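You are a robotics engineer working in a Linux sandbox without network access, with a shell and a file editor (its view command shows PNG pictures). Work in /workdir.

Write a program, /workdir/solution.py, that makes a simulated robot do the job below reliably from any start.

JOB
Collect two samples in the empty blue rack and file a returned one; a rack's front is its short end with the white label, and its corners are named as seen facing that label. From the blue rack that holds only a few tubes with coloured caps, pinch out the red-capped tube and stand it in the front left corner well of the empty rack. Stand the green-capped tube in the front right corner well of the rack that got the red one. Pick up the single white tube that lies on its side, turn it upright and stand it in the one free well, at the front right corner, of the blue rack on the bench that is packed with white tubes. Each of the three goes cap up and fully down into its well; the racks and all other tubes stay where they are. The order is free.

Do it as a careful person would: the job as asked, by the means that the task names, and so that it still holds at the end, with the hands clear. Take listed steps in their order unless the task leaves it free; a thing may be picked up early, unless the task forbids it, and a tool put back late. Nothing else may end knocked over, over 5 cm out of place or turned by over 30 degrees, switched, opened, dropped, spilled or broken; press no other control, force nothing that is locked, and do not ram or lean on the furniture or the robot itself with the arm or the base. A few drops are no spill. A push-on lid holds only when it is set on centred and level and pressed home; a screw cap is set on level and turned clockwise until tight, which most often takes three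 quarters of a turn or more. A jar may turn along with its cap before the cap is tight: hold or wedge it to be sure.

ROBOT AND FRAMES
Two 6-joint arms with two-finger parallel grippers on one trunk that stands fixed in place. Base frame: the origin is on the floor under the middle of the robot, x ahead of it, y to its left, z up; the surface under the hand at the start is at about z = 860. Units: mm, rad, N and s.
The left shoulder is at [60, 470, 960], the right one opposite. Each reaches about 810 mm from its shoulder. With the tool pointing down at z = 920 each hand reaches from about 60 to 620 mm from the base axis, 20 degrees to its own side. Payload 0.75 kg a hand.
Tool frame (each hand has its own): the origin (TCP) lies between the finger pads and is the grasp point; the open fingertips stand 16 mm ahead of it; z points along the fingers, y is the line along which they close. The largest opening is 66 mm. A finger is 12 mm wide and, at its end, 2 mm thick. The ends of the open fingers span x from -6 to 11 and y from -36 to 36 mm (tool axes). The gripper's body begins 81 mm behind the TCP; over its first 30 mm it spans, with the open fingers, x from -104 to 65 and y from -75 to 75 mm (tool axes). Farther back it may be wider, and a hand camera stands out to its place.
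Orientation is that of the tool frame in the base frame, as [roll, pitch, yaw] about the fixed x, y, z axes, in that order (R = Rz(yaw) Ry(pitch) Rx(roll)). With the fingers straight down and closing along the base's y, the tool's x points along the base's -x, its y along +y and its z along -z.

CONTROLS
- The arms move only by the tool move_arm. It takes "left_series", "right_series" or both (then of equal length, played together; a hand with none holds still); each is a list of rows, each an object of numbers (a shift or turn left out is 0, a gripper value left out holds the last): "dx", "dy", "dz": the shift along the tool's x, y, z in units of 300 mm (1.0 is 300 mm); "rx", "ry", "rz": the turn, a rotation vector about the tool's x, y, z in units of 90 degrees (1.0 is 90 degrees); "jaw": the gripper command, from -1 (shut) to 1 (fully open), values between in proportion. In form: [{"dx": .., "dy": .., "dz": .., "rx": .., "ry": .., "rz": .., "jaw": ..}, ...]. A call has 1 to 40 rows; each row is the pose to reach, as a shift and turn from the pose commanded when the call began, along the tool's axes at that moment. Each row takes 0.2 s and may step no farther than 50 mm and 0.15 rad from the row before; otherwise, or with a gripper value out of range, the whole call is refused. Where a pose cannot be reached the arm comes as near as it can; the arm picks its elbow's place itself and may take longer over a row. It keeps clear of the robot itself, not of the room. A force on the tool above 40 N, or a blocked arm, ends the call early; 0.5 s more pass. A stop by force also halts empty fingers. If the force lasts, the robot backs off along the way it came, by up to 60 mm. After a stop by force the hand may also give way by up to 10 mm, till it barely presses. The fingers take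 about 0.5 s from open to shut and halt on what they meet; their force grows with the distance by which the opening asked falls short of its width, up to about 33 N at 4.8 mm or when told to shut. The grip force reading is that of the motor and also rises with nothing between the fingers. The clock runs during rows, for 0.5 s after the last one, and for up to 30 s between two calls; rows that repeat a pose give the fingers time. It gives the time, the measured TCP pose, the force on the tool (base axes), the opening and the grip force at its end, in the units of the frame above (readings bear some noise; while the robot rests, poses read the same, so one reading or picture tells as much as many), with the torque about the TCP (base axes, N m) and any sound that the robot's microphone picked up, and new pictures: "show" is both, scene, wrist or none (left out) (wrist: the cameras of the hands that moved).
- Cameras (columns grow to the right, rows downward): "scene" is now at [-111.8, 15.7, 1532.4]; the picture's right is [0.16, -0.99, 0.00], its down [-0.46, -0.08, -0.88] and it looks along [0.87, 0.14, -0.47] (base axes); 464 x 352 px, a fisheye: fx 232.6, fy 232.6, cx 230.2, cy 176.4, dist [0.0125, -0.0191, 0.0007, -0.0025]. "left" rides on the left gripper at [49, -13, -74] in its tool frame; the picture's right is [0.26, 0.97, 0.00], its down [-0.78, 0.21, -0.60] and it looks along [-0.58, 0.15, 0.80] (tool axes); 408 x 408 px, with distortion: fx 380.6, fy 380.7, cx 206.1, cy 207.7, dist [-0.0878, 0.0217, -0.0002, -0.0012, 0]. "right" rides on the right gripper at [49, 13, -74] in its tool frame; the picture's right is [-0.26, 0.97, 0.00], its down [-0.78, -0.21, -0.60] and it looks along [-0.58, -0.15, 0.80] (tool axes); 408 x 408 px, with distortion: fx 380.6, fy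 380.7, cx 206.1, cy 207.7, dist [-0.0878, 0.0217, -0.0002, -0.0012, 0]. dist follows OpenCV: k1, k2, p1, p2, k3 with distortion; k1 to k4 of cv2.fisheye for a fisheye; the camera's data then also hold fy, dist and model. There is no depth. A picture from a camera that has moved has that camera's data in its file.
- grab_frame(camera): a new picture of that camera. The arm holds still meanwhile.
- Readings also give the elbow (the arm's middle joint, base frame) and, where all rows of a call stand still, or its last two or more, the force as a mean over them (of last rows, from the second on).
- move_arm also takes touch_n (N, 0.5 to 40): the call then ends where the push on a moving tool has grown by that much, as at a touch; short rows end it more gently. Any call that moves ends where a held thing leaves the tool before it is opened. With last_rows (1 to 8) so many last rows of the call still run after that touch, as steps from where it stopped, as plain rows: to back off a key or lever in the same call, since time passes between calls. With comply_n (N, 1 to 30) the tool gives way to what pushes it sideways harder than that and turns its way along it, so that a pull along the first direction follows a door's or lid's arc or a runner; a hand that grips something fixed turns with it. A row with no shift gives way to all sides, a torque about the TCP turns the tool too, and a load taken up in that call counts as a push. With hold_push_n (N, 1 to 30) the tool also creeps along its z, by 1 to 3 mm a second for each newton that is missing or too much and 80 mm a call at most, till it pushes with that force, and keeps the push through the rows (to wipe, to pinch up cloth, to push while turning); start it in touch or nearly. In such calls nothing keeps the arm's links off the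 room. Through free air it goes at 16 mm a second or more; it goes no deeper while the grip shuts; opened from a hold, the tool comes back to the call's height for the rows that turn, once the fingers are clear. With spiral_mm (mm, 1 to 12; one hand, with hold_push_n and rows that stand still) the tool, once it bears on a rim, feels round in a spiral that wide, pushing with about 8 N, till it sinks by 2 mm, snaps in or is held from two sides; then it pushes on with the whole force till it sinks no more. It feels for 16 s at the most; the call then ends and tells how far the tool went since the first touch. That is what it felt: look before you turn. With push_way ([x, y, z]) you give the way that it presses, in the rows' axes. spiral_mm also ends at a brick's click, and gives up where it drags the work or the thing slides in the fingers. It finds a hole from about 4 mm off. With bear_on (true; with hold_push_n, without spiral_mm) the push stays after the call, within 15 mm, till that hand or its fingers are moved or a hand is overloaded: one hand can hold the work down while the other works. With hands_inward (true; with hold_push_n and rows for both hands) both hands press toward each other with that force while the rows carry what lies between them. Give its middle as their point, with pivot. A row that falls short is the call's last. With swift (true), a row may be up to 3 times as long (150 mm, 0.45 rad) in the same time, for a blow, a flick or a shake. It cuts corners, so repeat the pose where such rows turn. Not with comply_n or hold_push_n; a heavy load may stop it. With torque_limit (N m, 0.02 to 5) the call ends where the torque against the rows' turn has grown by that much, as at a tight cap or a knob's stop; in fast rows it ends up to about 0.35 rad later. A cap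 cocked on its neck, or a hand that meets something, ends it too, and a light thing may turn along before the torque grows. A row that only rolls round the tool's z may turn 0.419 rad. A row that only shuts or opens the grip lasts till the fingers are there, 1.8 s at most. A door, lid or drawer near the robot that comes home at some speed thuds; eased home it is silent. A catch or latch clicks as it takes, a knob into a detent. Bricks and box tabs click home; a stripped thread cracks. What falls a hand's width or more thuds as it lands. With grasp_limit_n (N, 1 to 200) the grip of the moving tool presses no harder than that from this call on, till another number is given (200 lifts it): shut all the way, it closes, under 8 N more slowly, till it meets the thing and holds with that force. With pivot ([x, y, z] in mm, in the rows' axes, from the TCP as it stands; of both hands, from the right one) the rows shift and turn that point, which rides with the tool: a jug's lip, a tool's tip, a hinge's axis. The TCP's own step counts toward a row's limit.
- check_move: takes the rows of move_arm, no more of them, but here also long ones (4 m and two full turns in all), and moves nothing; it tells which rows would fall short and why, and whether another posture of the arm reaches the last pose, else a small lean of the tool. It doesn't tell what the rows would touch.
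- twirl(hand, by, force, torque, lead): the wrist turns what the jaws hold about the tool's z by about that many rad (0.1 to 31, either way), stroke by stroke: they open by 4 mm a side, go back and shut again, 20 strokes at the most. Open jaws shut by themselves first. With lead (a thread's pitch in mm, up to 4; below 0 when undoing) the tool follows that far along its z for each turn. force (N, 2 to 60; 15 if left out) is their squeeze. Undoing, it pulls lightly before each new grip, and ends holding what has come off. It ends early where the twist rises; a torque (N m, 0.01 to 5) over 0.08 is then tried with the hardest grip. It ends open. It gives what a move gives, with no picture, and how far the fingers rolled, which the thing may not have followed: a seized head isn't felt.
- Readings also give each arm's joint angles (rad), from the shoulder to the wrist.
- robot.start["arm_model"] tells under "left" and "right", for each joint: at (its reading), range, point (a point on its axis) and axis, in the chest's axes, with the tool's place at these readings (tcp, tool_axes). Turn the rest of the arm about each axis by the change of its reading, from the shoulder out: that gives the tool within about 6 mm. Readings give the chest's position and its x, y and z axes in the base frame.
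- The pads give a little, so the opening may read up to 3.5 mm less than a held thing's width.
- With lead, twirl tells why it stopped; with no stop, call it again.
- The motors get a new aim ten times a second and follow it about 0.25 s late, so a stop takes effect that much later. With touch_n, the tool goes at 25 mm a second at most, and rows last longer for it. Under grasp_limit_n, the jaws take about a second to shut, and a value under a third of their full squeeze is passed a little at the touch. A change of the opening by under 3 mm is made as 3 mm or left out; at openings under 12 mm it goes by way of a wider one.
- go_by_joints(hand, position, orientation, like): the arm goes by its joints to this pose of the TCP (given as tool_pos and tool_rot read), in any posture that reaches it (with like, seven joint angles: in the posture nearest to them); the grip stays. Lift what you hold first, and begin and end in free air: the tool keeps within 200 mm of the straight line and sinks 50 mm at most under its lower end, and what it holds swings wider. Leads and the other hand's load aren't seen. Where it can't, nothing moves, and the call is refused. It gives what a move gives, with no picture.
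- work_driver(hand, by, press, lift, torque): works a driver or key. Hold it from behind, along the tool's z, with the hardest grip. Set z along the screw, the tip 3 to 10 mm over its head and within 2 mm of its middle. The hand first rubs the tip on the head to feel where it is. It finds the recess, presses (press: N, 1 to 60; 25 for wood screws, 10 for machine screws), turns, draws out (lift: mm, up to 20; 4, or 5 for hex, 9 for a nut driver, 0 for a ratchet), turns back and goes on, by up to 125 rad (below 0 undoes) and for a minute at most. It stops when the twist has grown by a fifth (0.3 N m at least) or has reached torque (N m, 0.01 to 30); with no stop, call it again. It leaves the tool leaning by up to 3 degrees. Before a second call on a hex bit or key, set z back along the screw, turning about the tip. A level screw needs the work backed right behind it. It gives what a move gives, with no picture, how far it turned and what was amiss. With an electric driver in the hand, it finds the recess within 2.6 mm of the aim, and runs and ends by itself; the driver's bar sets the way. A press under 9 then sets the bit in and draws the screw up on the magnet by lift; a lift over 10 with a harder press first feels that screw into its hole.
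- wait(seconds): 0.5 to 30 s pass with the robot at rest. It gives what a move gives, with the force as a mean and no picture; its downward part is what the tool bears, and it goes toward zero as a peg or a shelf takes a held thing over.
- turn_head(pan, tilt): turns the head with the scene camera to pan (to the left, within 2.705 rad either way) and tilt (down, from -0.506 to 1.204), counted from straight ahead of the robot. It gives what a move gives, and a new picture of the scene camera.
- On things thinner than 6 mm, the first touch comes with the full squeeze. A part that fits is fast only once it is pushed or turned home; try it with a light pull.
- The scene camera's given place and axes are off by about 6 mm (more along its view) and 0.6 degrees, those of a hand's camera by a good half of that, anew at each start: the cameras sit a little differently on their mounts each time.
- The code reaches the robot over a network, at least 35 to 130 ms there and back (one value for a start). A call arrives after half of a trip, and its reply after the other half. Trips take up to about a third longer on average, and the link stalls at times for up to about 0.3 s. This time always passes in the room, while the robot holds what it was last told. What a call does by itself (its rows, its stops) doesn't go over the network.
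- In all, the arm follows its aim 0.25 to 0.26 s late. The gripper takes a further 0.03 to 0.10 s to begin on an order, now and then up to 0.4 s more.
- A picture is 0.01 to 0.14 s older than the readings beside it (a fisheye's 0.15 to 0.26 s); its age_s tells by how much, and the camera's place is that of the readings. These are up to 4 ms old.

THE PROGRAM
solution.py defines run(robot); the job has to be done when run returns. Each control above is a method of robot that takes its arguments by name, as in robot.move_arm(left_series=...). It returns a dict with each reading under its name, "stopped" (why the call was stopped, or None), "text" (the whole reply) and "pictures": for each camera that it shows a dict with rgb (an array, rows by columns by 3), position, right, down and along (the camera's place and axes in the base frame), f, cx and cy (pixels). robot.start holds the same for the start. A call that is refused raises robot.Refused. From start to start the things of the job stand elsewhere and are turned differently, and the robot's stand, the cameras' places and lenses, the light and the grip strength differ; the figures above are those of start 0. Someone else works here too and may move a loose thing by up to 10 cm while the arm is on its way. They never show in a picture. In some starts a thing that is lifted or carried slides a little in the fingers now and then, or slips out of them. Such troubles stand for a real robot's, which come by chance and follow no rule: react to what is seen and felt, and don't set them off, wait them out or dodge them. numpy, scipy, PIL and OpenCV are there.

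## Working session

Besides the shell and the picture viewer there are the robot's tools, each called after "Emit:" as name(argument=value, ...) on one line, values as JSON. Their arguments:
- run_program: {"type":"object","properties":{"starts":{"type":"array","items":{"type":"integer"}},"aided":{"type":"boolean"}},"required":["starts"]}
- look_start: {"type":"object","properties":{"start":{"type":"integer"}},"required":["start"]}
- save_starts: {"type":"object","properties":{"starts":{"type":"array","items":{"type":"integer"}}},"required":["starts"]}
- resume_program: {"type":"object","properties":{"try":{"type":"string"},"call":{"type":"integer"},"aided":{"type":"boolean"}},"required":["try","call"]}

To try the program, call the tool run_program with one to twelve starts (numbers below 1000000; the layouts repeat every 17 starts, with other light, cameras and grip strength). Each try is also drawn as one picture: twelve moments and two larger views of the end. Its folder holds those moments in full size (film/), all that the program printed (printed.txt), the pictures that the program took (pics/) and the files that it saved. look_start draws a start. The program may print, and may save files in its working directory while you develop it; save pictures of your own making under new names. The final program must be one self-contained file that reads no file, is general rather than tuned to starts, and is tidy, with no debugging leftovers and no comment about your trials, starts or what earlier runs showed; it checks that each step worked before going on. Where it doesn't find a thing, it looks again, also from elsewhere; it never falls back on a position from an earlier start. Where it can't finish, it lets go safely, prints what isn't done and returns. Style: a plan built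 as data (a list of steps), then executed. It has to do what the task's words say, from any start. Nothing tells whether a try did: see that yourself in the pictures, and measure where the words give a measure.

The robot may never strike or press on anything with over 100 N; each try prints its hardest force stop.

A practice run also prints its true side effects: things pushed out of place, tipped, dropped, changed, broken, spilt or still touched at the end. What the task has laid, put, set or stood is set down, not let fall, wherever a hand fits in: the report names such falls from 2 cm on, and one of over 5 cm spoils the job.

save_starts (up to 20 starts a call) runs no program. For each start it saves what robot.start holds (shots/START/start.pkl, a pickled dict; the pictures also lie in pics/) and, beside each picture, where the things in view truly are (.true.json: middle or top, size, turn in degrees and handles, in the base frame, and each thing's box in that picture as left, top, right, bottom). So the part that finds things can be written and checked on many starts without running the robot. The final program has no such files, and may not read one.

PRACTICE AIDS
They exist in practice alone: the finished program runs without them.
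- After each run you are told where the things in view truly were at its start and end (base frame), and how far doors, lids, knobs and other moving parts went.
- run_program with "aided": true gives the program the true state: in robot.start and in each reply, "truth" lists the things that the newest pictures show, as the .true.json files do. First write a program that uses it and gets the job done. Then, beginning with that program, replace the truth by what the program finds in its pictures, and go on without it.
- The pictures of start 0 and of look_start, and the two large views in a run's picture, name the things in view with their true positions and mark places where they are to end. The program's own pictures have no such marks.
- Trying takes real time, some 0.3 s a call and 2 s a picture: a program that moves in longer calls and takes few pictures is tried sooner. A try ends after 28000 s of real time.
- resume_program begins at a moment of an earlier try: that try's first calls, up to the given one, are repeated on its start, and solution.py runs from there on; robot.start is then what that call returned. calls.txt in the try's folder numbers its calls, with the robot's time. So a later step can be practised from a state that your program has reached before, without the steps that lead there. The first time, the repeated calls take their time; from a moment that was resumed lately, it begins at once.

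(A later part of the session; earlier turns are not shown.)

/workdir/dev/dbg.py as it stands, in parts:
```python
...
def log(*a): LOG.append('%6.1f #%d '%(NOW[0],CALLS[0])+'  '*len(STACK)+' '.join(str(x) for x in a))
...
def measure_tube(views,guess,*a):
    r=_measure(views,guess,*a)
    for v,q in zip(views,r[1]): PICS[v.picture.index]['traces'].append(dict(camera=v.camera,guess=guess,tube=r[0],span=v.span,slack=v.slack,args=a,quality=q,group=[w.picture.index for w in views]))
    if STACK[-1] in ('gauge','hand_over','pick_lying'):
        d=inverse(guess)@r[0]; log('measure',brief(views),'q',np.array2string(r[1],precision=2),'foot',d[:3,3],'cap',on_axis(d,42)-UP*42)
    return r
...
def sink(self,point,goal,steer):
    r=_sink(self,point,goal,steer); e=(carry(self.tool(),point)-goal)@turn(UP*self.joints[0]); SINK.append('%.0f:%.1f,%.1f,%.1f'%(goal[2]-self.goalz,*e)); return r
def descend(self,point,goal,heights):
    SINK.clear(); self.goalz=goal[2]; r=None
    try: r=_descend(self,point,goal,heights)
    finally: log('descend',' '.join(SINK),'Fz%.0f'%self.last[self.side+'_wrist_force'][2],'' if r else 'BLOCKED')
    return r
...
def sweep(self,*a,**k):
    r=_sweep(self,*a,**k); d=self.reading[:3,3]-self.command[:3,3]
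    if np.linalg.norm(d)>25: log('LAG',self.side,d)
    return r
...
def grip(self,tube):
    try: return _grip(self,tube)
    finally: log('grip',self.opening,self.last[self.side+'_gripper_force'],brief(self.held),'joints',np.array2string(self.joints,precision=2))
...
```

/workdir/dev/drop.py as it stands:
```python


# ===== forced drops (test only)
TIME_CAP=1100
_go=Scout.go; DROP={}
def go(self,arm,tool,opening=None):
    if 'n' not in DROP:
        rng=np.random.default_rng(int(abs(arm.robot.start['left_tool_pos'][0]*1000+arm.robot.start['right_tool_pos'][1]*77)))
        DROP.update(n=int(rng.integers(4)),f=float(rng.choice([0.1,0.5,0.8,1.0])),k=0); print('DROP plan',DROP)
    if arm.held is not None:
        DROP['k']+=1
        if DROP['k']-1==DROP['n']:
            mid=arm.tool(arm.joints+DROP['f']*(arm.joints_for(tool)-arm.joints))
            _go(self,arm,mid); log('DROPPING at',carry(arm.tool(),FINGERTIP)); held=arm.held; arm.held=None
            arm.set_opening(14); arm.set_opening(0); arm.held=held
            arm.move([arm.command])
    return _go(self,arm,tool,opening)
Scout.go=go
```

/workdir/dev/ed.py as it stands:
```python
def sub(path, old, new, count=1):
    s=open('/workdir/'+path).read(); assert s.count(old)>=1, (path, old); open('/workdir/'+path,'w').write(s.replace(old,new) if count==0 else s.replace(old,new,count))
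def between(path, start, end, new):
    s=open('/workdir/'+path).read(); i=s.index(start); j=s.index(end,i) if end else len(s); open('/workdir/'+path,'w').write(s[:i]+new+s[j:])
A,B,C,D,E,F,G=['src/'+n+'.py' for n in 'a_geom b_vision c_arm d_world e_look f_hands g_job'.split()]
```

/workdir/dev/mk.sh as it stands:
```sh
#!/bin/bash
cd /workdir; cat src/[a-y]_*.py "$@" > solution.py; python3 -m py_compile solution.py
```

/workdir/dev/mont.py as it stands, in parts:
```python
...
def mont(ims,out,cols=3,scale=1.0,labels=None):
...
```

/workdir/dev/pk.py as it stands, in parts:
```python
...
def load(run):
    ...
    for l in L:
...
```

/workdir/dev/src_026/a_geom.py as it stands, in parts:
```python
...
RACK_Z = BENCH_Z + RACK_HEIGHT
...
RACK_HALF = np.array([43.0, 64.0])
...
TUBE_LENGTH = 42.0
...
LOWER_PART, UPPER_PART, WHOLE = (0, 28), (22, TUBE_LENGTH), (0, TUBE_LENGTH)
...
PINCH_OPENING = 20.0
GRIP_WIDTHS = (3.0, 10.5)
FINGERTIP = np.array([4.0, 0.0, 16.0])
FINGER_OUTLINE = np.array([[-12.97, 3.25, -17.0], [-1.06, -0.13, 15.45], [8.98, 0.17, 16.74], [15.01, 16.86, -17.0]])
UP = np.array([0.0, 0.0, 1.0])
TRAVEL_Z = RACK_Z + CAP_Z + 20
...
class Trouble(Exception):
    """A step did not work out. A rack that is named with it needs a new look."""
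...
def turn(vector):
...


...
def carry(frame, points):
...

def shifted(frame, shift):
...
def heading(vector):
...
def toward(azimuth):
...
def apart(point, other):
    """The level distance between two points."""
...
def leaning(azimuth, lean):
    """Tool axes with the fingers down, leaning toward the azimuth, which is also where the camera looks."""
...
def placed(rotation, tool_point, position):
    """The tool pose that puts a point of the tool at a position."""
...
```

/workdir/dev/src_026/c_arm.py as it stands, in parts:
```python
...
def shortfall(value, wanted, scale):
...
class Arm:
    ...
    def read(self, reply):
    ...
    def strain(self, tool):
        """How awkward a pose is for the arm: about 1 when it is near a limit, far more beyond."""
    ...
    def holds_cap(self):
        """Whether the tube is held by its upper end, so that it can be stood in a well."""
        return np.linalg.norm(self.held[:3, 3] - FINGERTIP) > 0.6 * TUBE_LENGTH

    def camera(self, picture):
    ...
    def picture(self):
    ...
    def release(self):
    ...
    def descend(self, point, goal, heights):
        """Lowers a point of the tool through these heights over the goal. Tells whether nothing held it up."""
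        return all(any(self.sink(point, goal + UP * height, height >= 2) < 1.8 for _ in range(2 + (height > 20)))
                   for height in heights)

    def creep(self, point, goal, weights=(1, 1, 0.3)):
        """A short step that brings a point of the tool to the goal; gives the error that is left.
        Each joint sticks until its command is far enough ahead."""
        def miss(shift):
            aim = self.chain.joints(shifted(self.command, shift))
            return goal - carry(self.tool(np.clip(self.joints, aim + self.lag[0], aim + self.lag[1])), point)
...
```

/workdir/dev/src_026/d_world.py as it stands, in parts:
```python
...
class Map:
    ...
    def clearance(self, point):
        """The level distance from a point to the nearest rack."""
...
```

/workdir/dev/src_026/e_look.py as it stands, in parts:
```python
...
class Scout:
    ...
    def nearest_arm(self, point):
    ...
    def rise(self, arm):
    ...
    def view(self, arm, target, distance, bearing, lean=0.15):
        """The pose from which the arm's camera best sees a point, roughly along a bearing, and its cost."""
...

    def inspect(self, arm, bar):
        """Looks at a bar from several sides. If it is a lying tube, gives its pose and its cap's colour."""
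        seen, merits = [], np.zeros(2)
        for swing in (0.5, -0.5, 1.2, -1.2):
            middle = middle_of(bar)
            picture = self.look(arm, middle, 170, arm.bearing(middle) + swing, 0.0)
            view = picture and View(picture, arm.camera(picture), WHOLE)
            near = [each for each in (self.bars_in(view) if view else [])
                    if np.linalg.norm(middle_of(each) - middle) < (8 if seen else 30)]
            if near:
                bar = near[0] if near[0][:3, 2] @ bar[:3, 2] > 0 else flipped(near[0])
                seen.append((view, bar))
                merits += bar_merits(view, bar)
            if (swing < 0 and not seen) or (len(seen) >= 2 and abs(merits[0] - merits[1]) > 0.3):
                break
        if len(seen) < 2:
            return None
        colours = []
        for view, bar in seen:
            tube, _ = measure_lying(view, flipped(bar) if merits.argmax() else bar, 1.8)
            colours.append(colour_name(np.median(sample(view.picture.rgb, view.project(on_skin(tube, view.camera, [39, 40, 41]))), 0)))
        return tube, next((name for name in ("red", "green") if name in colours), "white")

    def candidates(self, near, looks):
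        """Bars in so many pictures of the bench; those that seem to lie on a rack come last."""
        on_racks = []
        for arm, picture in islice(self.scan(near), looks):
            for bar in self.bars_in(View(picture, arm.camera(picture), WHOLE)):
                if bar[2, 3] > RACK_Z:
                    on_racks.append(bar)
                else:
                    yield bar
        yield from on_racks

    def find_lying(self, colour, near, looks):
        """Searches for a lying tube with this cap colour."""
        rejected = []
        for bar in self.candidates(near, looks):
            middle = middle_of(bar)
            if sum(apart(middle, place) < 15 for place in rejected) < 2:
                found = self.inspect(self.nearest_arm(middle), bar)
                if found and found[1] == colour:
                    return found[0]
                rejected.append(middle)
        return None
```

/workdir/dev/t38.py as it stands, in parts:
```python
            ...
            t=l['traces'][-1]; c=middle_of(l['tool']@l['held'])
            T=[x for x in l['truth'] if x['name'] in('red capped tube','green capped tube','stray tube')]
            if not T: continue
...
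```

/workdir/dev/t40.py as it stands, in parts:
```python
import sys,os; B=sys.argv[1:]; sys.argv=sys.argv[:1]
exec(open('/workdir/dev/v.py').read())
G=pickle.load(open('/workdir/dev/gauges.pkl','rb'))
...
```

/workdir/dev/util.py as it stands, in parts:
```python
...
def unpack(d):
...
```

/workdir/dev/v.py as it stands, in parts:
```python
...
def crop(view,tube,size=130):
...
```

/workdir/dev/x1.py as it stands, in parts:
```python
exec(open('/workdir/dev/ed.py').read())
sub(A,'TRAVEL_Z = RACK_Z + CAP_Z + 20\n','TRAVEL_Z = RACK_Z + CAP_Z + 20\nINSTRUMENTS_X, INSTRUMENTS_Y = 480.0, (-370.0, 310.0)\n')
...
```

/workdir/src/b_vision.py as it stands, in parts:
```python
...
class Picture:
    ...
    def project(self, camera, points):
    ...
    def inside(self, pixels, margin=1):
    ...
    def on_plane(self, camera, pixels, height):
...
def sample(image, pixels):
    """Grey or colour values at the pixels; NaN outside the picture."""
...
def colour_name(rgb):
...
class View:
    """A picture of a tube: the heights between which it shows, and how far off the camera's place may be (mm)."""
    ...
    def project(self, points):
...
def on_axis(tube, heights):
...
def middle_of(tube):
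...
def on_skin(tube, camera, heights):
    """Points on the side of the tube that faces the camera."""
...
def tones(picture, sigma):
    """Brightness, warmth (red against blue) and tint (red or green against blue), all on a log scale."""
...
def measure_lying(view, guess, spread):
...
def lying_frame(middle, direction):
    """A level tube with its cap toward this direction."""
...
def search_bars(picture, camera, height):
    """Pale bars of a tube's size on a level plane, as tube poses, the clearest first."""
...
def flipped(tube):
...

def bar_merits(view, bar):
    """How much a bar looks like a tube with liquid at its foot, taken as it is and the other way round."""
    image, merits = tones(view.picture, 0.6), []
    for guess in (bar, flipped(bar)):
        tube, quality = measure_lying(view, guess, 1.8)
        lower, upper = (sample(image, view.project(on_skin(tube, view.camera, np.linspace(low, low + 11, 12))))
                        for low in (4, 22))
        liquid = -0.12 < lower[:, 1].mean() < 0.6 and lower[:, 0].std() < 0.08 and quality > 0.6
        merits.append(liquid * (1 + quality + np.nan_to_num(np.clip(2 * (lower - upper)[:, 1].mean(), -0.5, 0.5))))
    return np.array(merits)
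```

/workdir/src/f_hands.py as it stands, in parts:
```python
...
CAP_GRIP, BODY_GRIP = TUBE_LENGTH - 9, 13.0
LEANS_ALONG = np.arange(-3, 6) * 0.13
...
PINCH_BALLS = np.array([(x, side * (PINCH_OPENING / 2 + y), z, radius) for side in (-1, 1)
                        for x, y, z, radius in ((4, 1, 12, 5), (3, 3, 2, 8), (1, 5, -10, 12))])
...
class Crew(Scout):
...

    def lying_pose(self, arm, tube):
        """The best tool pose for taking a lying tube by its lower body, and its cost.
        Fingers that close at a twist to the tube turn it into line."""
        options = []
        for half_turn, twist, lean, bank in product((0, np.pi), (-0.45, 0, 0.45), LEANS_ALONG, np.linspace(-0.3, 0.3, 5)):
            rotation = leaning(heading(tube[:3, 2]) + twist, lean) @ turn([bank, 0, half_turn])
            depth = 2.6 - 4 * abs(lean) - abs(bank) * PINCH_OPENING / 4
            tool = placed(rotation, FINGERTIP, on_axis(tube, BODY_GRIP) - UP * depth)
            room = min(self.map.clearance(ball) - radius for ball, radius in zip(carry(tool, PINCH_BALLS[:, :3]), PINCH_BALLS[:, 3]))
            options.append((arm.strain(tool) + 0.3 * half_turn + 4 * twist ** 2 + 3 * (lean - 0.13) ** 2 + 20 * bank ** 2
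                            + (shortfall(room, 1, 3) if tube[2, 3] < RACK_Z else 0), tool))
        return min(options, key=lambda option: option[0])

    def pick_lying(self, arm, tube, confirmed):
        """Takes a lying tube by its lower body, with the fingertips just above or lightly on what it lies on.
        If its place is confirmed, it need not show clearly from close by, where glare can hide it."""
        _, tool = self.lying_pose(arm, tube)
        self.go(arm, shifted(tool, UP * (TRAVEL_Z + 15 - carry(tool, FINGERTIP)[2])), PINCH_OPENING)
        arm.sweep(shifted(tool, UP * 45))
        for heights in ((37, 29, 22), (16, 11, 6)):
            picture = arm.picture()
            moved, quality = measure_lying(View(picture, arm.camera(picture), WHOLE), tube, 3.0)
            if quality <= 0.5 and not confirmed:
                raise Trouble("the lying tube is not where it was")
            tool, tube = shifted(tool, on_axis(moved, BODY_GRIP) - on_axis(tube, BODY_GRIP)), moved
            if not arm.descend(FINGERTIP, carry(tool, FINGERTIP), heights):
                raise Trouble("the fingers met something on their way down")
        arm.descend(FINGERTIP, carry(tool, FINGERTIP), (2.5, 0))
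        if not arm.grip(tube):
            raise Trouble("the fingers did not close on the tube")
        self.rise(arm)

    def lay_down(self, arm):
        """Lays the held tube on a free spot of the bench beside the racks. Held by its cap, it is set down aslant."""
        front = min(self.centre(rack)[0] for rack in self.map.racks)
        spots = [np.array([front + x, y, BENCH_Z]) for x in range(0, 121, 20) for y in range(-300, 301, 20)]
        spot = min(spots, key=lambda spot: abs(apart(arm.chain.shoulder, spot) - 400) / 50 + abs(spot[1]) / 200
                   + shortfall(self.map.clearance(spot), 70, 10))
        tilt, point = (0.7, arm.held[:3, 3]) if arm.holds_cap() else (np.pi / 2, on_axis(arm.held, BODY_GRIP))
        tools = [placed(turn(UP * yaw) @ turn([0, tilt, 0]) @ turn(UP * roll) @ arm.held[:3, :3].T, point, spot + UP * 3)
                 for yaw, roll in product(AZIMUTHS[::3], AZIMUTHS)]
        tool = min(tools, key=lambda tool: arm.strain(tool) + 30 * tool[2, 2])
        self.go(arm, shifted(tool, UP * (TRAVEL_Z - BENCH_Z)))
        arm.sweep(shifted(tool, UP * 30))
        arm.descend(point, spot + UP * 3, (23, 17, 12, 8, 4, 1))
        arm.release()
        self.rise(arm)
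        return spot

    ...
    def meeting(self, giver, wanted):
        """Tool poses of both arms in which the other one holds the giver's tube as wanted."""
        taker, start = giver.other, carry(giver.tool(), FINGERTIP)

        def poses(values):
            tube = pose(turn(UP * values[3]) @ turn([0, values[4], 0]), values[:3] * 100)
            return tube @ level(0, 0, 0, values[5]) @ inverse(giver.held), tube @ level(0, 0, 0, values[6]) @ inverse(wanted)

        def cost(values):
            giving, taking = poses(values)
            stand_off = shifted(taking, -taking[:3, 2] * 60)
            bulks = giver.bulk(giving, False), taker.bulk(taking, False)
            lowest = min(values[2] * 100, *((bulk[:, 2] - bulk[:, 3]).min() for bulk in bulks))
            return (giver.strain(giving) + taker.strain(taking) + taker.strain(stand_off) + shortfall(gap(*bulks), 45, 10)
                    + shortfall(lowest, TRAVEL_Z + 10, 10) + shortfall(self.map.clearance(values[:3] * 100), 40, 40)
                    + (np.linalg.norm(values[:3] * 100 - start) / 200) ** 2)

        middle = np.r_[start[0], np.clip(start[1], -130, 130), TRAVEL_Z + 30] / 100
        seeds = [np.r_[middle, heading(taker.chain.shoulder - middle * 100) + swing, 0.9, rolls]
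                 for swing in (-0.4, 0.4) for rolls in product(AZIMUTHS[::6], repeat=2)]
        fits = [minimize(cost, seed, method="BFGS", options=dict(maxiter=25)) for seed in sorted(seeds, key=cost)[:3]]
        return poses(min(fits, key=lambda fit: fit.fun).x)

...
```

```bash
cd /workdir; python3 - <<'E'
import pickle
L=pickle.load(open('/workdir/runs/029_start1/pics.pkl','rb'))
print([(i,l['tag']) for i,l in enumerate(L)][20:34],[(i,l['tag']) for i,l in enumerate(L)][143:147])
for i,l in enumerate(L):
    t=[t['centre'] for t in l['truth'] if t['name']=='order rack']
    if t and i>160: print(i,t,end='; ')
E
sed -n '470,487p' runs/029_start1/calls.txt | tr '\n' ';'; python3 dev/v.py 029_start1 4 0.75 25:29,167:171
```

```text
[(20, 'pick_standing'), (21, 'seating'), (22, 'seating'), (23, 'seating'), (24, 'find_lying'), (25, 'inspect'), (26, 'inspect'), (27, 'find_lying'), (28, 'inspect'), (29, 'inspect'), (30, 'find_lying'), (31, 'inspect'), (32, 'inspect'), (33, 'find_lying')] [(143, 'find_lying'), (144, 'inspect'), (145, 'inspect'), (146, 'find_lying')]
167 [[519.0, -1.0, 872.0]]; 168 [[519.0, -1.0, 872.0]]; 169 [[519.0, -1.0, 872.0]]; 170 [[519.0, -1.0, 872.0]]; 171 [[572.0, -2.0, 872.0]]; 172 [[572.0, -2.0, 872.0]]; 173 [[572.0, -2.0, 872.0]]; 470 914.1 s move_arm;471 914.9 s move_arm;472 917.3 s move_arm;473 919.3 s move_arm;474 920.5 s move_arm;475 921.3 s move_arm;476 922.5 s move_arm;477 923.7 s move_arm;478 924.7 s move_arm;479 925.5 s move_arm;480 926.5 s move_arm;481 927.5 s move_arm;482 928.5 s move_arm;483 929.5 s move_arm;484 930.2 s move_arm;485 931.6 s move_arm;486 933.8 s move_arm;487 935.0 s move_arm;
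```

View /workdir/dev/m.png

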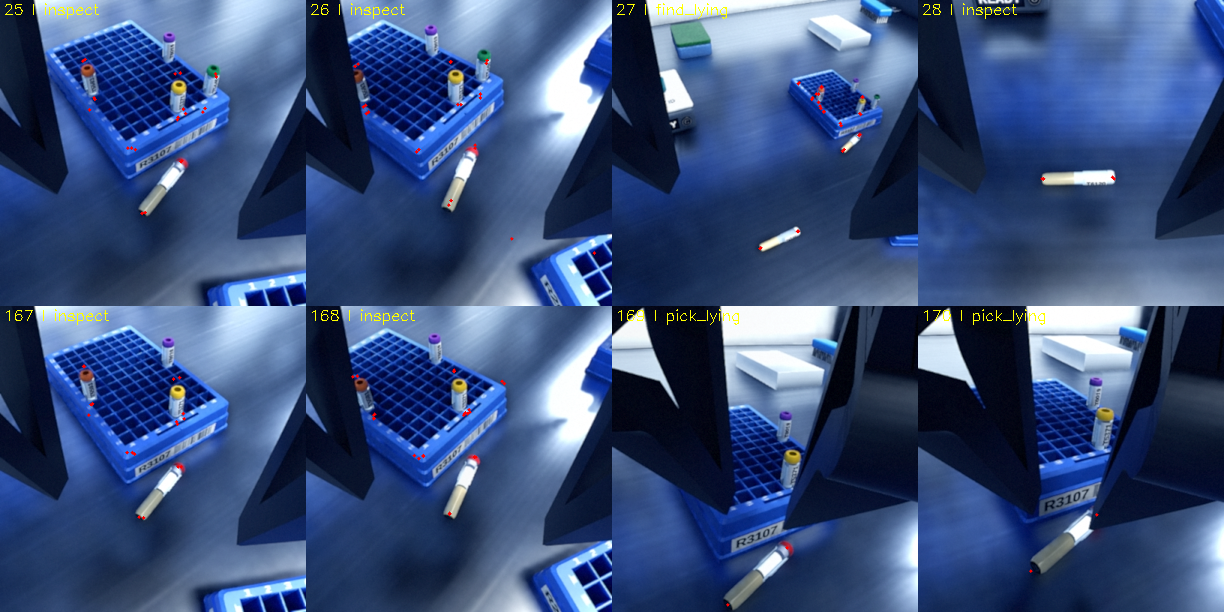

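```bash
cd /workdir; cat > dev/t41.py <<'E'
import sys,os; sys.argv=sys.argv[:1]
exec(open('/workdir/dev/v.py').read())
D=[]
for d in sorted(glob.glob('/workdir/runs/02[789]_*')+glob.glob('/workdir/runs/03*')):
    if not os.path.exists(d+'/pics.pkl'): continue
    L=pickle.load(open(d+'/pics.pkl','rb')); n=0
    for i,l in enumerate(L):
        if l['tag'] in('inspect','find_lying'):
            T=[t for t in l['truth'] if t['name'] in('red capped tube','green capped tube','stray tube') and t['tilt']>70]
            D.append(dict(run=os.path.basename(d)[1:].replace('_start','.'),i=i,tag=l['tag'],pic=l['pic'],cam=l['tool']@l['mount'],T=T,racks=[t for t in l['truth'] if t['name'].endswith('rack')]))
pickle.dump(D,open('/workdir/dev/lying.pkl','wb')); print(len(D))
E
python3 dev/t41.py; cat > dev/t42.py <<'E'
import sys,os; sys.argv=sys.argv[:1]
exec(open('/workdir/dev/v.py').read())
D=pickle.load(open('/workdir/dev/lying.pkl','rb')); F=[]
def feats(view,guess):
    image=tones(view.picture,0.6); tube,q=measure_lying(view,guess,1.8)
    lower,upper=(sample(image,view.project(on_skin(tube,view.camera,np.linspace(low,low+11,12)))) for low in (4,22))
    return [q,lower[:,1].mean(),lower[:,0].std(),(lower-upper)[:,1].mean(),(lower-upper)[:,0].mean(),lower[:,0].mean(),lower[:,1].std()],tube
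for d in D:
    if d['tag']!='inspect': continue
    v=View(unpack(d['pic']),d['cam'],WHOLE)
    for t in d['T']:
        c=np.array(t['centre'],float)
        if np.linalg.norm(c-d['cam'][:3,3])>215 or not v.picture.inside(v.project(c),50): continue
        bars=[b for b in search_bars(v.picture,v.camera,c[2]-0.2)[:8] if apart(middle_of(b),c)<12]
        if not bars: print('no bar',d['run'],d['i'],c); continue
        b=bars[0]; b=b if b[:3,2]@toward(np.radians(t['yaw']))>0 else flipped(b)
        (f,tu),(g,_)=feats(v,b),feats(v,flipped(b)); m=bar_merits(v,b); F.append((d['run'],d['i'],f,g))
        if m[0]<=m[1]+0.3: print(d['run'],d['i'],t['name'][:3],np.round(m,2),np.array2string(np.array(f),precision=2),np.array2string(np.array(g),precision=2),np.round(middle_of(tu)-c,1))
pickle.dump(F,open('/workdir/dev/feats.pkl','wb'))
for k in (2,3): print(np.array2string(np.percentile([f[k] for f in F],[0,5,50,95,100],axis=0),precision=2))
print(len(F))
E
python3 dev/t42.py
```

```text
532
27.5 43 str [1.71 1.62] [0.7  0.   0.   0.01 0.   5.6  0.  ] [ 0.66 -0.02  0.06 -0.02 -0.03  5.57  0.05] [ 2.   0.8 -0.2]
27.7 47 str [2.02 1.75] [ 0.94  0.04  0.01  0.04 -0.    5.59  0.02] [ 0.78 -0.01  0.01 -0.02 -0.    5.59  0.01] [ 9.  -2.9 -0.2]
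no bar 27.7 48 [382.  93. 864.]
27.9 58 str [1.98 1.8 ] [0.98 0.   0.   0.   0.   5.6  0.  ] [ 0.8 -0.   0.  -0.  -0.   5.6  0. ] [-2.9 -2.4 -0.2]
29.1 26 red [0. 0.] [ 0.7   0.11  0.27  0.02 -0.07  5.35  0.4 ] [ 0.66  0.12  0.1   0.19 -0.14  5.35  0.07] [-2.1 -4.3 -0.2]
no bar 29.1 120 [439.  29. 864.]
29.1 121 red [0.   2.26] [ 0.68 -0.    0.22 -0.02 -0.04  5.41  0.21] [ 0.98  0.09  0.    0.14 -0.01  5.5   0.01] [-3.1 -2.4 -0.2]
29.1 145 red [0.   2.31] [ 0.64  0.03  0.26 -0.07 -0.03  5.33  0.34] [ 0.88  0.15  0.04  0.22 -0.12  5.35  0.02] [-1.8 -3.4 -0.2]
29.1 148 red [0.   2.16] [ 0.82  0.    0.17 -0.04 -0.08  5.47  0.2 ] [0.94 0.1  0.   0.11 0.01 5.59 0.02] [-2.8 -2.9 -0.2]
29.1 168 red [0.   2.33] [ 0.82  0.04  0.26 -0.07 -0.09  5.36  0.35] [ 0.86  0.16  0.06  0.23 -0.11  5.38  0.03] [-2.5 -3.3 -0.2]
29.3 46 gre [0.   2.18] [ 0.74 -0.19  0.29 -0.23  0.1   5.26  0.18] [ 0.98  0.06  0.04  0.1  -0.41  5.04  0.01] [ 1.4 -3.3 -0.2]
29.3 47 gre [0.   1.72] [ 0.66 -0.17  0.47 -0.05  0.63  5.3   0.28] [ 0.84 -0.1   0.06 -0.06 -0.82  4.73  0.02] [ 0.9 -7.  -0.2]
29.3 63 gre [0.   2.15] [ 0.76 -0.18  0.31 -0.21  0.12  5.34  0.18] [ 0.96  0.05  0.05  0.1  -0.43  5.1   0.02] [ 1.2 -4.  -0.2]
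29.3 64 gre [0.   1.81] [ 0.76 -0.15  0.46 -0.02  0.63  5.31  0.24] [ 0.92 -0.09  0.07 -0.05 -0.8   4.74  0.03] [-0.  -7.  -0.2]
29.4 52 str [1.57 2.25] [ 0.72 -0.    0.   -0.07  0.01  5.6   0.  ] [ 0.98  0.13  0.01  0.13 -0.03  5.57  0.04] [-2.5 -2.5 -0.2]
29.4 53 str [0. 0.] [ 0.98  0.18  0.13  0.19 -0.25  5.35  0.02] [ 0.7  -0.07  0.24 -0.19  0.19  5.48  0.13] [-4.4 -3.  -0.2]
29.4 54 str [0.   2.34] [ 0.52 -0.04  0.02 -0.19 -0.    5.58  0.04] [0.84 0.14 0.01 0.25 0.04 5.58 0.01] [-6.7 -0.8 -0.2]
29.5 54 str [0.   1.43] [ 0.9   0.09  0.1   0.09 -0.36  5.23  0.04] [ 0.66 -0.03  0.01 -0.11  0.15  5.58  0.02] [ 3.7  4.8 -0.2]
29.6 52 str [1.4  2.26] [ 0.64 -0.01  0.04 -0.12  0.08  5.58  0.03] [ 0.96  0.15  0.03  0.15 -0.16  5.44  0.01] [ 2.3 -3.7 -0.2]
29.6 53 str [0.  1.8] [ 0.52 -0.    0.   -0.   -0.    5.6   0.  ] [0.8 0.  0.  0.  0.  5.6 0. ] [ 2.3 -3.3 -0.2]
29.7 43 gre [1.53 2.03] [ 0.72 -0.01  0.03 -0.09  0.    5.59  0.02] [0.82 0.07 0.   0.1  0.01 5.59 0.  ] [ 7.7 -2.8 -0.2]
29.7 44 gre [0. 0.] [ 0.34 -0.18  0.38 -0.21  0.16  5.38  0.32] [ 0.64 -0.2   0.84 -0.19 -1.07  4.52  0.46] [ 6.4 -6.2 -0.2]
[[ 0.34 -0.19  0.   -0.23 -0.68  4.92  0.  ]
 [ 0.69 -0.01  0.   -0.07 -0.33  5.17  0.  ]
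 [ 0.96  0.07  0.01  0.17 -0.01  5.51  0.01]
 [ 1.    0.17  0.26  0.41  0.19  5.6   0.2 ]
 [ 1.    0.22  0.47  0.45  0.63  5.6   0.4 ]]
[[ 0.52 -0.36  0.   -0.41 -1.07  4.52  0.  ]
 [ 0.57 -0.3   0.   -0.34 -0.17  5.25  0.  ]
 [ 0.72 -0.07  0.04 -0.12 -0.    5.51  0.02]
 [ 0.89  0.09  0.2   0.12  0.24  5.6   0.13]
 [ 0.98  0.16  0.84  0.25  0.4   5.6   0.46]]
134
```

```bash
cd /workdir; python3 - <<'E'
exec(open('dev/ed.py').read())
between(B,"def bar_merits(",None,'''def bar_merits(view, bar):
    """How much a bar looks like a tube with liquid at its foot, taken as it is and the other way round.
    Both are 0 if it is no tube either way."""
    image, merits, tubelike = tones(view.picture, 0.6), [], False
    for guess in (bar, flipped(bar)):
        tube, quality = measure_lying(view, guess, 1.8)
        lower, upper = (np.nan_to_num(sample(image, view.project(on_skin(tube, view.camera, np.linspace(low, low + 11, 12)))))
                        for low in (4, 22))
        tubelike |= -0.12 < lower[:, 1].mean() < 0.6 and lower[:, 0].std() < 0.13 and quality > 0.6
        merits.append(2 + quality + np.clip(2 * (lower - upper)[:, 1].mean(), -0.5, 0.5) - np.clip(2 * lower[:, 0].std(), 0.1, 0.6))
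    return np.array(merits) * tubelike


''')
sub(E,'''    def inspect(self, arm, bar):
        """Looks at a bar from several sides. If it is a lying tube, gives its pose and its cap's colour."""
        seen, merits = [], np.zeros(2)
        for swing in (0.5, -0.5, 1.2, -1.2):
''','''    def inspect(self, bar):
        """Looks at a bar from several sides. If it is a lying tube, gives its pose and its cap's colour."""
        seen, merits, nearest = [], np.zeros(2), self.nearest_arm(middle_of(bar))
        for arm, swing in [(nearest, swing) for swing in (0.5, -0.5, 0, 1.2, -1.2)] + [(nearest.other, 0)]:
''')
sub(E,"self.inspect(self.nearest_arm(middle), bar)","self.inspect(bar)")
sub(C,'''        """Whether the tube is held by its upper end, so that it can be stood in a well."""
        return np.linalg.norm(self.held[:3, 3] - FINGERTIP) > 0.6 * TUBE_LENGTH''','''        """Whether the tube's foot points ahead of the fingers, so that it can be stood in a well."""
        return self.held[2, 2] < -0.55''')
E
dev/mk.sh dev/dbg.py; cat > dev/t43.py <<'E'
import sys,os; sys.argv=sys.argv[:1]
exec(open('/workdir/dev/v.py').read())
D=pickle.load(open('/workdir/dev/lying.pkl','rb')); ims=[];lab=[]; n={}
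for d in D[::2]:
    v=View(unpack(d['pic']),d['cam'],WHOLE)
    for b in search_bars(v.picture,v.camera,863.8)[:8]:
        m=middle_of(b)
        if any((np.abs(turn(-UP*np.radians(r['yaw']))@(m-r['centre']))[:2]<RACK_HALF).all() for r in d['racks']): continue
        true=any(apart(m,np.array(t['centre']))<20 for t in d['T']); me=bar_merits(v,b)
        k=(d['tag'],true,bool(me.any())); n[k]=n.get(k,0)+1
        if true!=me.any(): ims.append(crop(v,b,100)); lab.append('%s %s'%('MISS' if true else 'fp',d['tag'][:4]))
print(n); mont(ims[:48],'/workdir/dev/m.png',12,1,lab[:48])
E
time python3 dev/t43.py
```

```text
{('find_lying', False, False): 705, ('find_lying', False, True): 81, ('inspect', False, False): 264, ('find_lying', True, True): 47, ('inspect', True, True): 65, ('inspect', False, True): 40, ('inspect', True, False): 4, ('find_lying', True, False): 1}
real	3m9.159s
user	2m52.890s
sys	0m17.868s
```

View /workdir/dev/m.png

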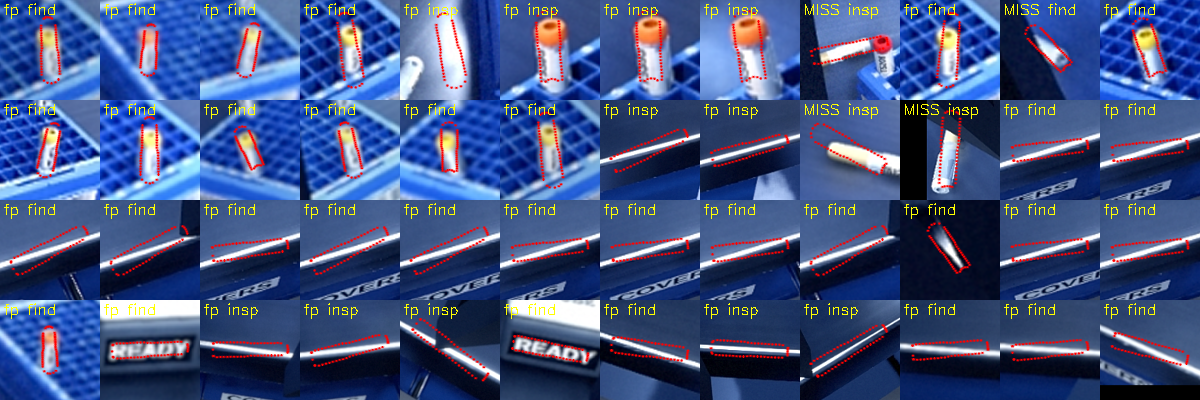

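```bash
cd /workdir; cat > dev/t44.py <<'E'
import sys,os; sys.argv=sys.argv[:1]
exec(open('/workdir/dev/v.py').read())
D=pickle.load(open('/workdir/dev/lying.pkl','rb')); n={True:[],False:[]}
for d in D:
    if d['tag']!='inspect': continue
    v=View(unpack(d['pic']),d['cam'],WHOLE); aim=v.picture.on_plane(v.camera,[[204,204]],864)[0]
    for b in search_bars(v.picture,v.camera,863.8)[:8]:
        m=middle_of(b)
        if apart(m,aim)>45 or any((np.abs(turn(-UP*np.radians(r['yaw']))@(m-r['centre']))[:2]<RACK_HALF).all() for r in d['racks']): continue
        true=any(apart(m,np.array(t['centre']))<20 for t in d['T']); me=bar_merits(v,b)
        if me.any(): n[true].append((round(measure_lying(v,flipped(b) if me.argmax() else b,1.8)[1],2),d['run'],d['i'],int(m[0])))
print(len(n[True]),sorted(n[True])[:14]); print(len(n[False]),sorted(n[False])[::-1][:24])
E
time python3 dev/t44.py
```

```text
122 [(np.float64(0.66), '29.1', 26, 437), (np.float64(0.7), '27.5', 43, 362), (np.float64(0.8), '29.6', 53, 215), (np.float64(0.84), '29.1', 45, 437), (np.float64(0.84), '29.4', 54, 226), (np.float64(0.86), '29.1', 168, 437), (np.float64(0.88), '28.6', 78, 302), (np.float64(0.88), '29.1', 145, 438), (np.float64(0.9), '27.0', 45, 410), (np.float64(0.9), '27.1', 40, 354), (np.float64(0.9), '28.13', 46, 369), (np.float64(0.9), '28.14', 43, 404), (np.float64(0.9), '28.3', 51, 410), (np.float64(0.9), '28.6', 57, 302)]
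36 [(np.float64(0.88), '29.7', 48, 392), (np.float64(0.78), '29.2', 108, 203), (np.float64(0.78), '29.2', 83, 202), (np.float64(0.78), '29.1', 63, 202), (np.float64(0.76), '29.2', 112, 203), (np.float64(0.76), '29.2', 83, 203), (np.float64(0.74), '29.2', 63, 202), (np.float64(0.72), '29.2', 153, 202), (np.float64(0.72), '29.2', 118, 203), (np.float64(0.72), '29.2', 97, 203), (np.float64(0.72), '29.1', 95, 196), (np.float64(0.7), '29.2', 157, 202), (np.float64(0.7), '29.2', 108, 203), (np.float64(0.7), '29.1', 64, 196), (np.float64(0.7), '28.25', 39, 256), (np.float64(0.68), '29.2', 166, 202), (np.float64(0.68), '29.2', 155, 202), (np.float64(0.68), '29.2', 60, 211), (np.float64(0.68), '29.2', 57, 203), (np.float64(0.68), '29.1', 95, 195), (np.float64(0.68), '29.1', 81, 196), (np.float64(0.66), '29.2', 149, 203), (np.float64(0.66), '29.2', 114, 202), (np.float64(0.66), '29.2', 112, 203)]
real	1m23.954s
user	1m9.853s
sys	0m14.570s
```

```bash
cd /workdir; python3 - <<'E'
exec(open('dev/ed.py').read())
between(E,"            if (swing < 0 and not seen) or","    def candidates(",'''            fits = [measure_lying(view, flipped(each) if merits.argmax() else each, 1.8) for view, each in seen]
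            clear = len(fits) >= 2 and max(quality for _, quality in fits) >= 0.8
            if (swing < 0 and not seen) or (clear and abs(merits[0] - merits[1]) > 0.3):
                break
        if not clear:
            return None
        caps = [view.project(on_skin(tube, view.camera, [39, 40, 41])) for (view, _), (tube, _) in zip(seen, fits)]
        colours = [colour_name(np.median(sample(view.picture.rgb, cap), 0)) for (view, _), cap in zip(seen, caps)]
        return max(fits, key=lambda fit: fit[1])[0], next((name for name in ("red", "green") if name in colours), "white")

''')
between(F,"    def lying_pose(","    def lay_down(",'''    def lying_pose(self, arm, tube):
        """The best tool pose for taking a lying tube by its lower body, and its cost.
        Fingers that close at a twist to the tube swing it into line, for which it needs room."""
        options, point = [], on_axis(tube, BODY_GRIP)
        for half_turn, twist, lean, bank in product((0, np.pi), (-0.45, 0, 0.45), LEANS_ALONG, np.linspace(-0.3, 0.3, 5)):
            azimuth = heading(tube[:3, 2]) + twist
            depth = 2.6 - 4 * abs(lean) - abs(bank) * PINCH_OPENING / 4
            tool = placed(leaning(azimuth, lean) @ turn([bank, 0, half_turn]), FINGERTIP, point - UP * depth)
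            balls = [*zip(carry(tool, PINCH_BALLS[:, :3]), PINCH_BALLS[:, 3])]
            if twist:
                balls += [(point + (height - BODY_GRIP) * toward(azimuth), 10) for height in WHOLE]
            room = min(self.map.clearance(centre) - radius for centre, radius in balls)
            options.append((arm.strain(tool) + 0.3 * half_turn + 4 * twist ** 2 + 3 * (lean - 0.13) ** 2 + 20 * bank ** 2
                            + (shortfall(room, 1, 3) if tube[2, 3] < RACK_Z else 0), tool))
        return min(options, key=lambda option: option[0])

    def pinch_lying(self, arm, tube, confirmed):
        """Shuts the fingers on a lying tube's lower body, with their tips just above or lightly on what it lies on.
        If its place is confirmed, it need not show clearly from close by, where glare can hide it."""
        _, tool = self.lying_pose(arm, tube)
        self.go(arm, shifted(tool, UP * (TRAVEL_Z + 15 - carry(tool, FINGERTIP)[2])), PINCH_OPENING)
        arm.sweep(shifted(tool, UP * 45))
        for heights in ((37, 29, 22), (16, 11, 6)):
            picture = arm.picture()
            moved, quality = measure_lying(View(picture, arm.camera(picture), WHOLE), tube, 3.0)
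            if quality <= 0.5 and not confirmed:
                raise Trouble("the lying tube is not where it was")
            tool, tube = shifted(tool, on_axis(moved, BODY_GRIP) - on_axis(tube, BODY_GRIP)), moved
            if not arm.descend(FINGERTIP, carry(tool, FINGERTIP), heights):
                raise Trouble("the fingers met something on their way down")
        arm.descend(FINGERTIP, carry(tool, FINGERTIP), (2.5, 0))
        if not arm.grip(tube):
            raise Trouble("the fingers did not close on the tube")

    def pick_lying(self, arm, tube, confirmed):
        """Lifts a lying tube by its lower body. That is its narrower end, so a wide grip means trying the other one."""
        self.pinch_lying(arm, tube, confirmed)
        widest = LOWER_BODY_WIDTH
        while arm.opening > widest:
            widest, tube = arm.opening, flipped(lying_frame(middle_of(arm.tool() @ arm.held), heading((arm.tool() @ arm.held)[:3, 2])))
            arm.release()
            self.pinch_lying(arm, tube, True)
        self.rise(arm)

''')
sub(F,'''        while arm.opening > widest:
            widest, tube = arm.opening, flipped(lying_frame(middle_of(arm.tool() @ arm.held), heading((arm.tool() @ arm.held)[:3, 2])))
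''','''        while arm.opening > widest:
            widest, gripped = arm.opening, arm.tool() @ arm.held
            tube = lying_frame([*middle_of(gripped)[:2], tube[2, 3]], heading(-gripped[:3, 2]))
''')
sub(A,"GRIP_WIDTHS = (3.0, 10.5)\n","GRIP_WIDTHS = (3.0, 10.5)\nLOWER_BODY_WIDTH = 6.25\n")
sub(F,'''        return poses(min(fits, key=lambda fit: fit.fun).x)''','''        best = min(fits, key=lambda fit: fit.fun)
        if best.fun > 15:
            raise Trouble("the hands cannot meet with the tube held like this")
        return poses(best.x)''')
E
cat >> dev/dbg.py <<'E'
_minimize=minimize
def minimize(*a,**k):
    r=_minimize(*a,**k)
    if k.get('method')=='BFGS': log('meeting cost %.1f'%r.fun)
    return r
E
sed -i "s/('gauge','hand_over','pick_lying')/('gauge','hand_over','pick_lying')/" dev/dbg.py; sed -n '/red capped\|green/p' runs/029_start3/log.txt | head -0;  sed -n '/DROPPING/,$p' runs/029_start3/log.txt | grep -v 'label_vote\|creep\|spotter\|sight(\|cap_excess\|study\|deliver\|gauge(\|hand_over(' | sed 's/  */ /g' | cut -c1-170 | head -24; echo; sed -n '/DROPPING/,$p' runs/029_start4/log.txt | grep 'measure\|meeting\|grip' | sed 's/  */ /g' | cut -c1-170 | head; grep -B8 "has slid" runs/029_start2/log.txt | grep measure | cut -c1-150
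```

```text
 169.7 #112 DROPPING at [387.4 -42.6 954.3]
 173.0 #115 insert RAISED Slipped('it slipped out of the fingers')
 173.0 #115 seating(,green,rack0,(7,0))
 183.4 #121 fetch(,green,(rack0,(7,0)))
 183.4 #121 find_lying(,green,[387.4 -44. 953.7],0)
 183.4 #121 find_lying(,green,[387.4 -44. 953.7],6)
 204.3 #130 inspect(,right,P([ 244.5 -287.5 863.8] z[0.17 0.98 0. ]))
 220.9 #138 inspect(,left,P([412.1 148.2 863.8] z[0. 1. 0.]))
 229.4 #142 inspect -> (P([412.1 194.7 863.8] z[-0.01 -1. -0. ]),white)
 229.4 #142 inspect(,right,P([382.4 -32.5 888.8] z[0.5 0.87 0. ]))
 238.4 #146 inspect -> (P([382.6 -33.8 888.8] z[ 0.47 0.88 -0. ]),green)
 238.4 #146 find_lying -> P([382.6 -33.8 888.8] z[ 0.47 0.88 -0. ])
 238.4 #146 pick_lying(,right,P([382.6 -33.8 888.8] z[ 0.47 0.88 -0. ]),False)
 246.7 #150 measure (pic48) q [0.96] foot [-0. -0.4 0.3] cap [0. 0.4 0.3]
 252.3 #156 descend 37:0.1,-0.3,3.0 37:0.8,-0.1,1.6 29:0.7,-0.2,3.0 29:0.1,-0.4,-0.1 22:0.6,-0.2,3.3 22:-0.6,0.1,-0.4 Fz5 
 253.1 #157 measure (pic49) q [0.96] foot [-0. 0.3 0.1] cap [0. 0.4 0.1]
 254.9 #159 descend 16:0.2,-0.2,3.9 16:0.8,-0.4,2.3 Fz7 BLOCKED
 254.9 #159 pick_lying RAISED Trouble('the fingers met something on their way down')
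 254.9 #159 fetch RAISED Trouble('the fingers met something on their way down')
 257.0 #161 seating(,green,rack0,(7,0))
 266.1 #167 fetch(,green,(rack0,(7,0)))
 266.1 #167 find_lying(,green,[392.4 -15.3 888.8],0)
 266.1 #167 find_lying(,green,[392.4 -15.3 888.8],6)
 291.1 #178 inspect(,right,P([ 244.5 -289.8 863.8] z[0.17 0.98 0. ]))

 350.7 #205 measure (pic55) q [0.98] foot [-0. 0.5 0.8] cap [ 0. -0.1 0.8]
 355.0 #209 measure (pic56) q [1.] foot [ 0. -0.2 -0.1] cap [-0. -0.4 -0.1]
 361.2 #215 grip 5.8 33.1 P([16. 0. 11.8] z[-0.99 -0. 0.13]) joints [ 1.07 0.2 2.03 -0.11 0.88 1.57]
 363.4 #216 meeting(,right,P([20.4 0. 44.6] z[-0.5 0. -0.87])) -> (P([ 217.3 -180.7 973. ] z[-0.84 0.26 -0.48]),P([ 189.2 -165.3 992.3] z[ 0.3 -0.67 -0.68]))
 385.8 #225 measure (pic57,pic58,pic59) q [0.5 0.63 0.67] foot [-0.4 0.2 3.6] cap [-1.3 0.1 3.6]
 389.0 #226 meeting(,right,P([20.4 0. 44.6] z[-0.5 0. -0.87])) -> (P([ 194.6 -180.2 1026.8] z[ 0.08 0.72 -0.69]),P([ 207.5 -146.6 1036.9] z[ 0.02 -0.76 -0.65]))
 410.6 #235 measure (pic60,pic61,pic62) q [0.6 1. 0.6] foot [ 0. 0. -0.] cap [-0. 0. 0.]
 413.7 #236 meeting(,right,P([20.4 0. 44.6] z[-0.5 0. -0.87])) -> (P([ 190. -176.2 1052. ] z[ 0.2 0.66 -0.72]),P([ 206.3 -143.8 1061.2] z[-0.04 -0.8 -0.6 ]))
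 430.6 #245 measure (pic63,pic64,pic65) q [0.7 0.9 0.6] foot [-0. 0. -0.] cap [-0. 0. 0.]
 438.4 #251 grip 6.7 33.0 P([20.5 0. 44.4] z[-0.49 -0. -0.87]) joints [-1.25 0.62 1.03 -0.48 0.65 -0.81]
 179.9 #111       measure (pic31,pic32) q [0.86 0.86] foot [-0.  -0.3 -0.2] cap [ 0.2 -0.  -0.2]
 189.1 #120       measure (pic33,pic34) q [0.94 1.  ] foot [ 0.4 -0.1 -2.7] cap [-0.  -0.  -2.7]
```

```bash
cd /workdir; python3 dev/t37.py 029_start2; python3 dev/t37.py 026_start[24]; python3 dev/vv.py 8 150 029_start2:31,029_start2:32,029_start2:33,029_start2:34,028_start12:31,028_start12:32,028_start12:33,028_start12:34 2>&1 | tail -1; cat dev/vv.py
```

```text
029_start2 r23:-3/0 r25:-2/1 g32:-1/0 g34:-4/0 g37:-1/1 g39:-2/0
026_start2 r23:-2/0 r25:-3/1 r27:-2/1 r30:-2/1 r32:-2/0 r34:-2/0 r37:-2/0 r39:-3/1 r42:-0/2 r44:-2/0 r46:-2/0 r49:-2/1 r51:-2/0 r53:-2/0 r56:-2/0 r58:-2/0 r60:-2/0 r63:-2/0 r65:-2/1 r67:-2/1 r70:-2/1 r72:-2/1 r74:-3/0
026_start4 r26:-2/1 r28:-1/0 r30:-2/0 r33:-2/1 r35:-3/1 r37:-2/1 r40:-2/1 r42:-1/1 r44:-2/1 r47:-3/1 r49:-2/2 r51:-2/2 r54:-2/3 r56:-2/2 r59:2/5 r61:-2/1 r63:-2/1 r66:-2/1 r68:-2/4 r70:-1/4
ValueError: too many values to unpack (expected 2)
# vv.py cols size run:idx,idx ...  crops of the last trace (or the full picture with size>250)
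import sys; B_=sys.argv[1:]; sys.argv=sys.argv[:1]
exec(open('/workdir/dev/v.py').read())
ims=[];lab=[];size=int(B_[1])
for item in B_[2:]:
    run,idx=item.split(':'); L=loadrun(run)
    for i in eval('np.r_['+idx+']'):
        l=L[i]; p=l['p']
        if l['traces'] and size<=250: t=l['traces'][-1]; ims.append(crop(View(p,t['camera'],t['span']),t['tube'],size)); lab.append(f"{run.split('start')[1]}#{i} {t['quality']:.2f}")
        else: ims.append(cv2.resize(bgr(p,0.8),(size,size))[::-1,::-1]); lab.append(f"{run.split('start')[1]}#{i} {l['tag'][:6]}")
mont(ims,'/workdir/dev/m.png',int(B_[0]),1,lab)
```

View /workdir/dev/m.png

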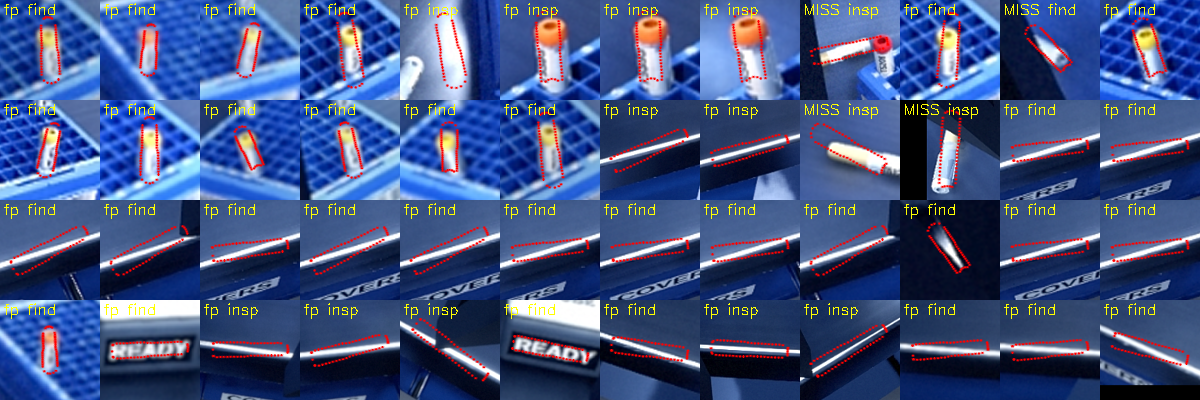

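```bash
cd /workdir; python3 - <<'E'
exec(open('dev/ed.py').read())
sub(C,'''        """Lowers a point of the tool through these heights over the goal. Tells whether nothing held it up."""
        return all(any(self.sink(point, goal + UP * height, height >= 2) < 1.8 for _ in range(2 + (height > 20)))
                   for height in heights)
''','''        """Lowers a point of the tool through these heights over the goal. Tells whether nothing held it up."""
        for height in heights:
            left = [np.inf]
            while left[-1] > 1.8:
                if len(left) > 2 + (height > 20) and left[-1] > left[-2] - 1.2:
                    return False
                left.append(self.sink(point, goal + UP * height, height >= 2))
        return True
''')
E
dev/mk.sh dev/dbg.py dev/drop.py
```

```text
(no output)
```

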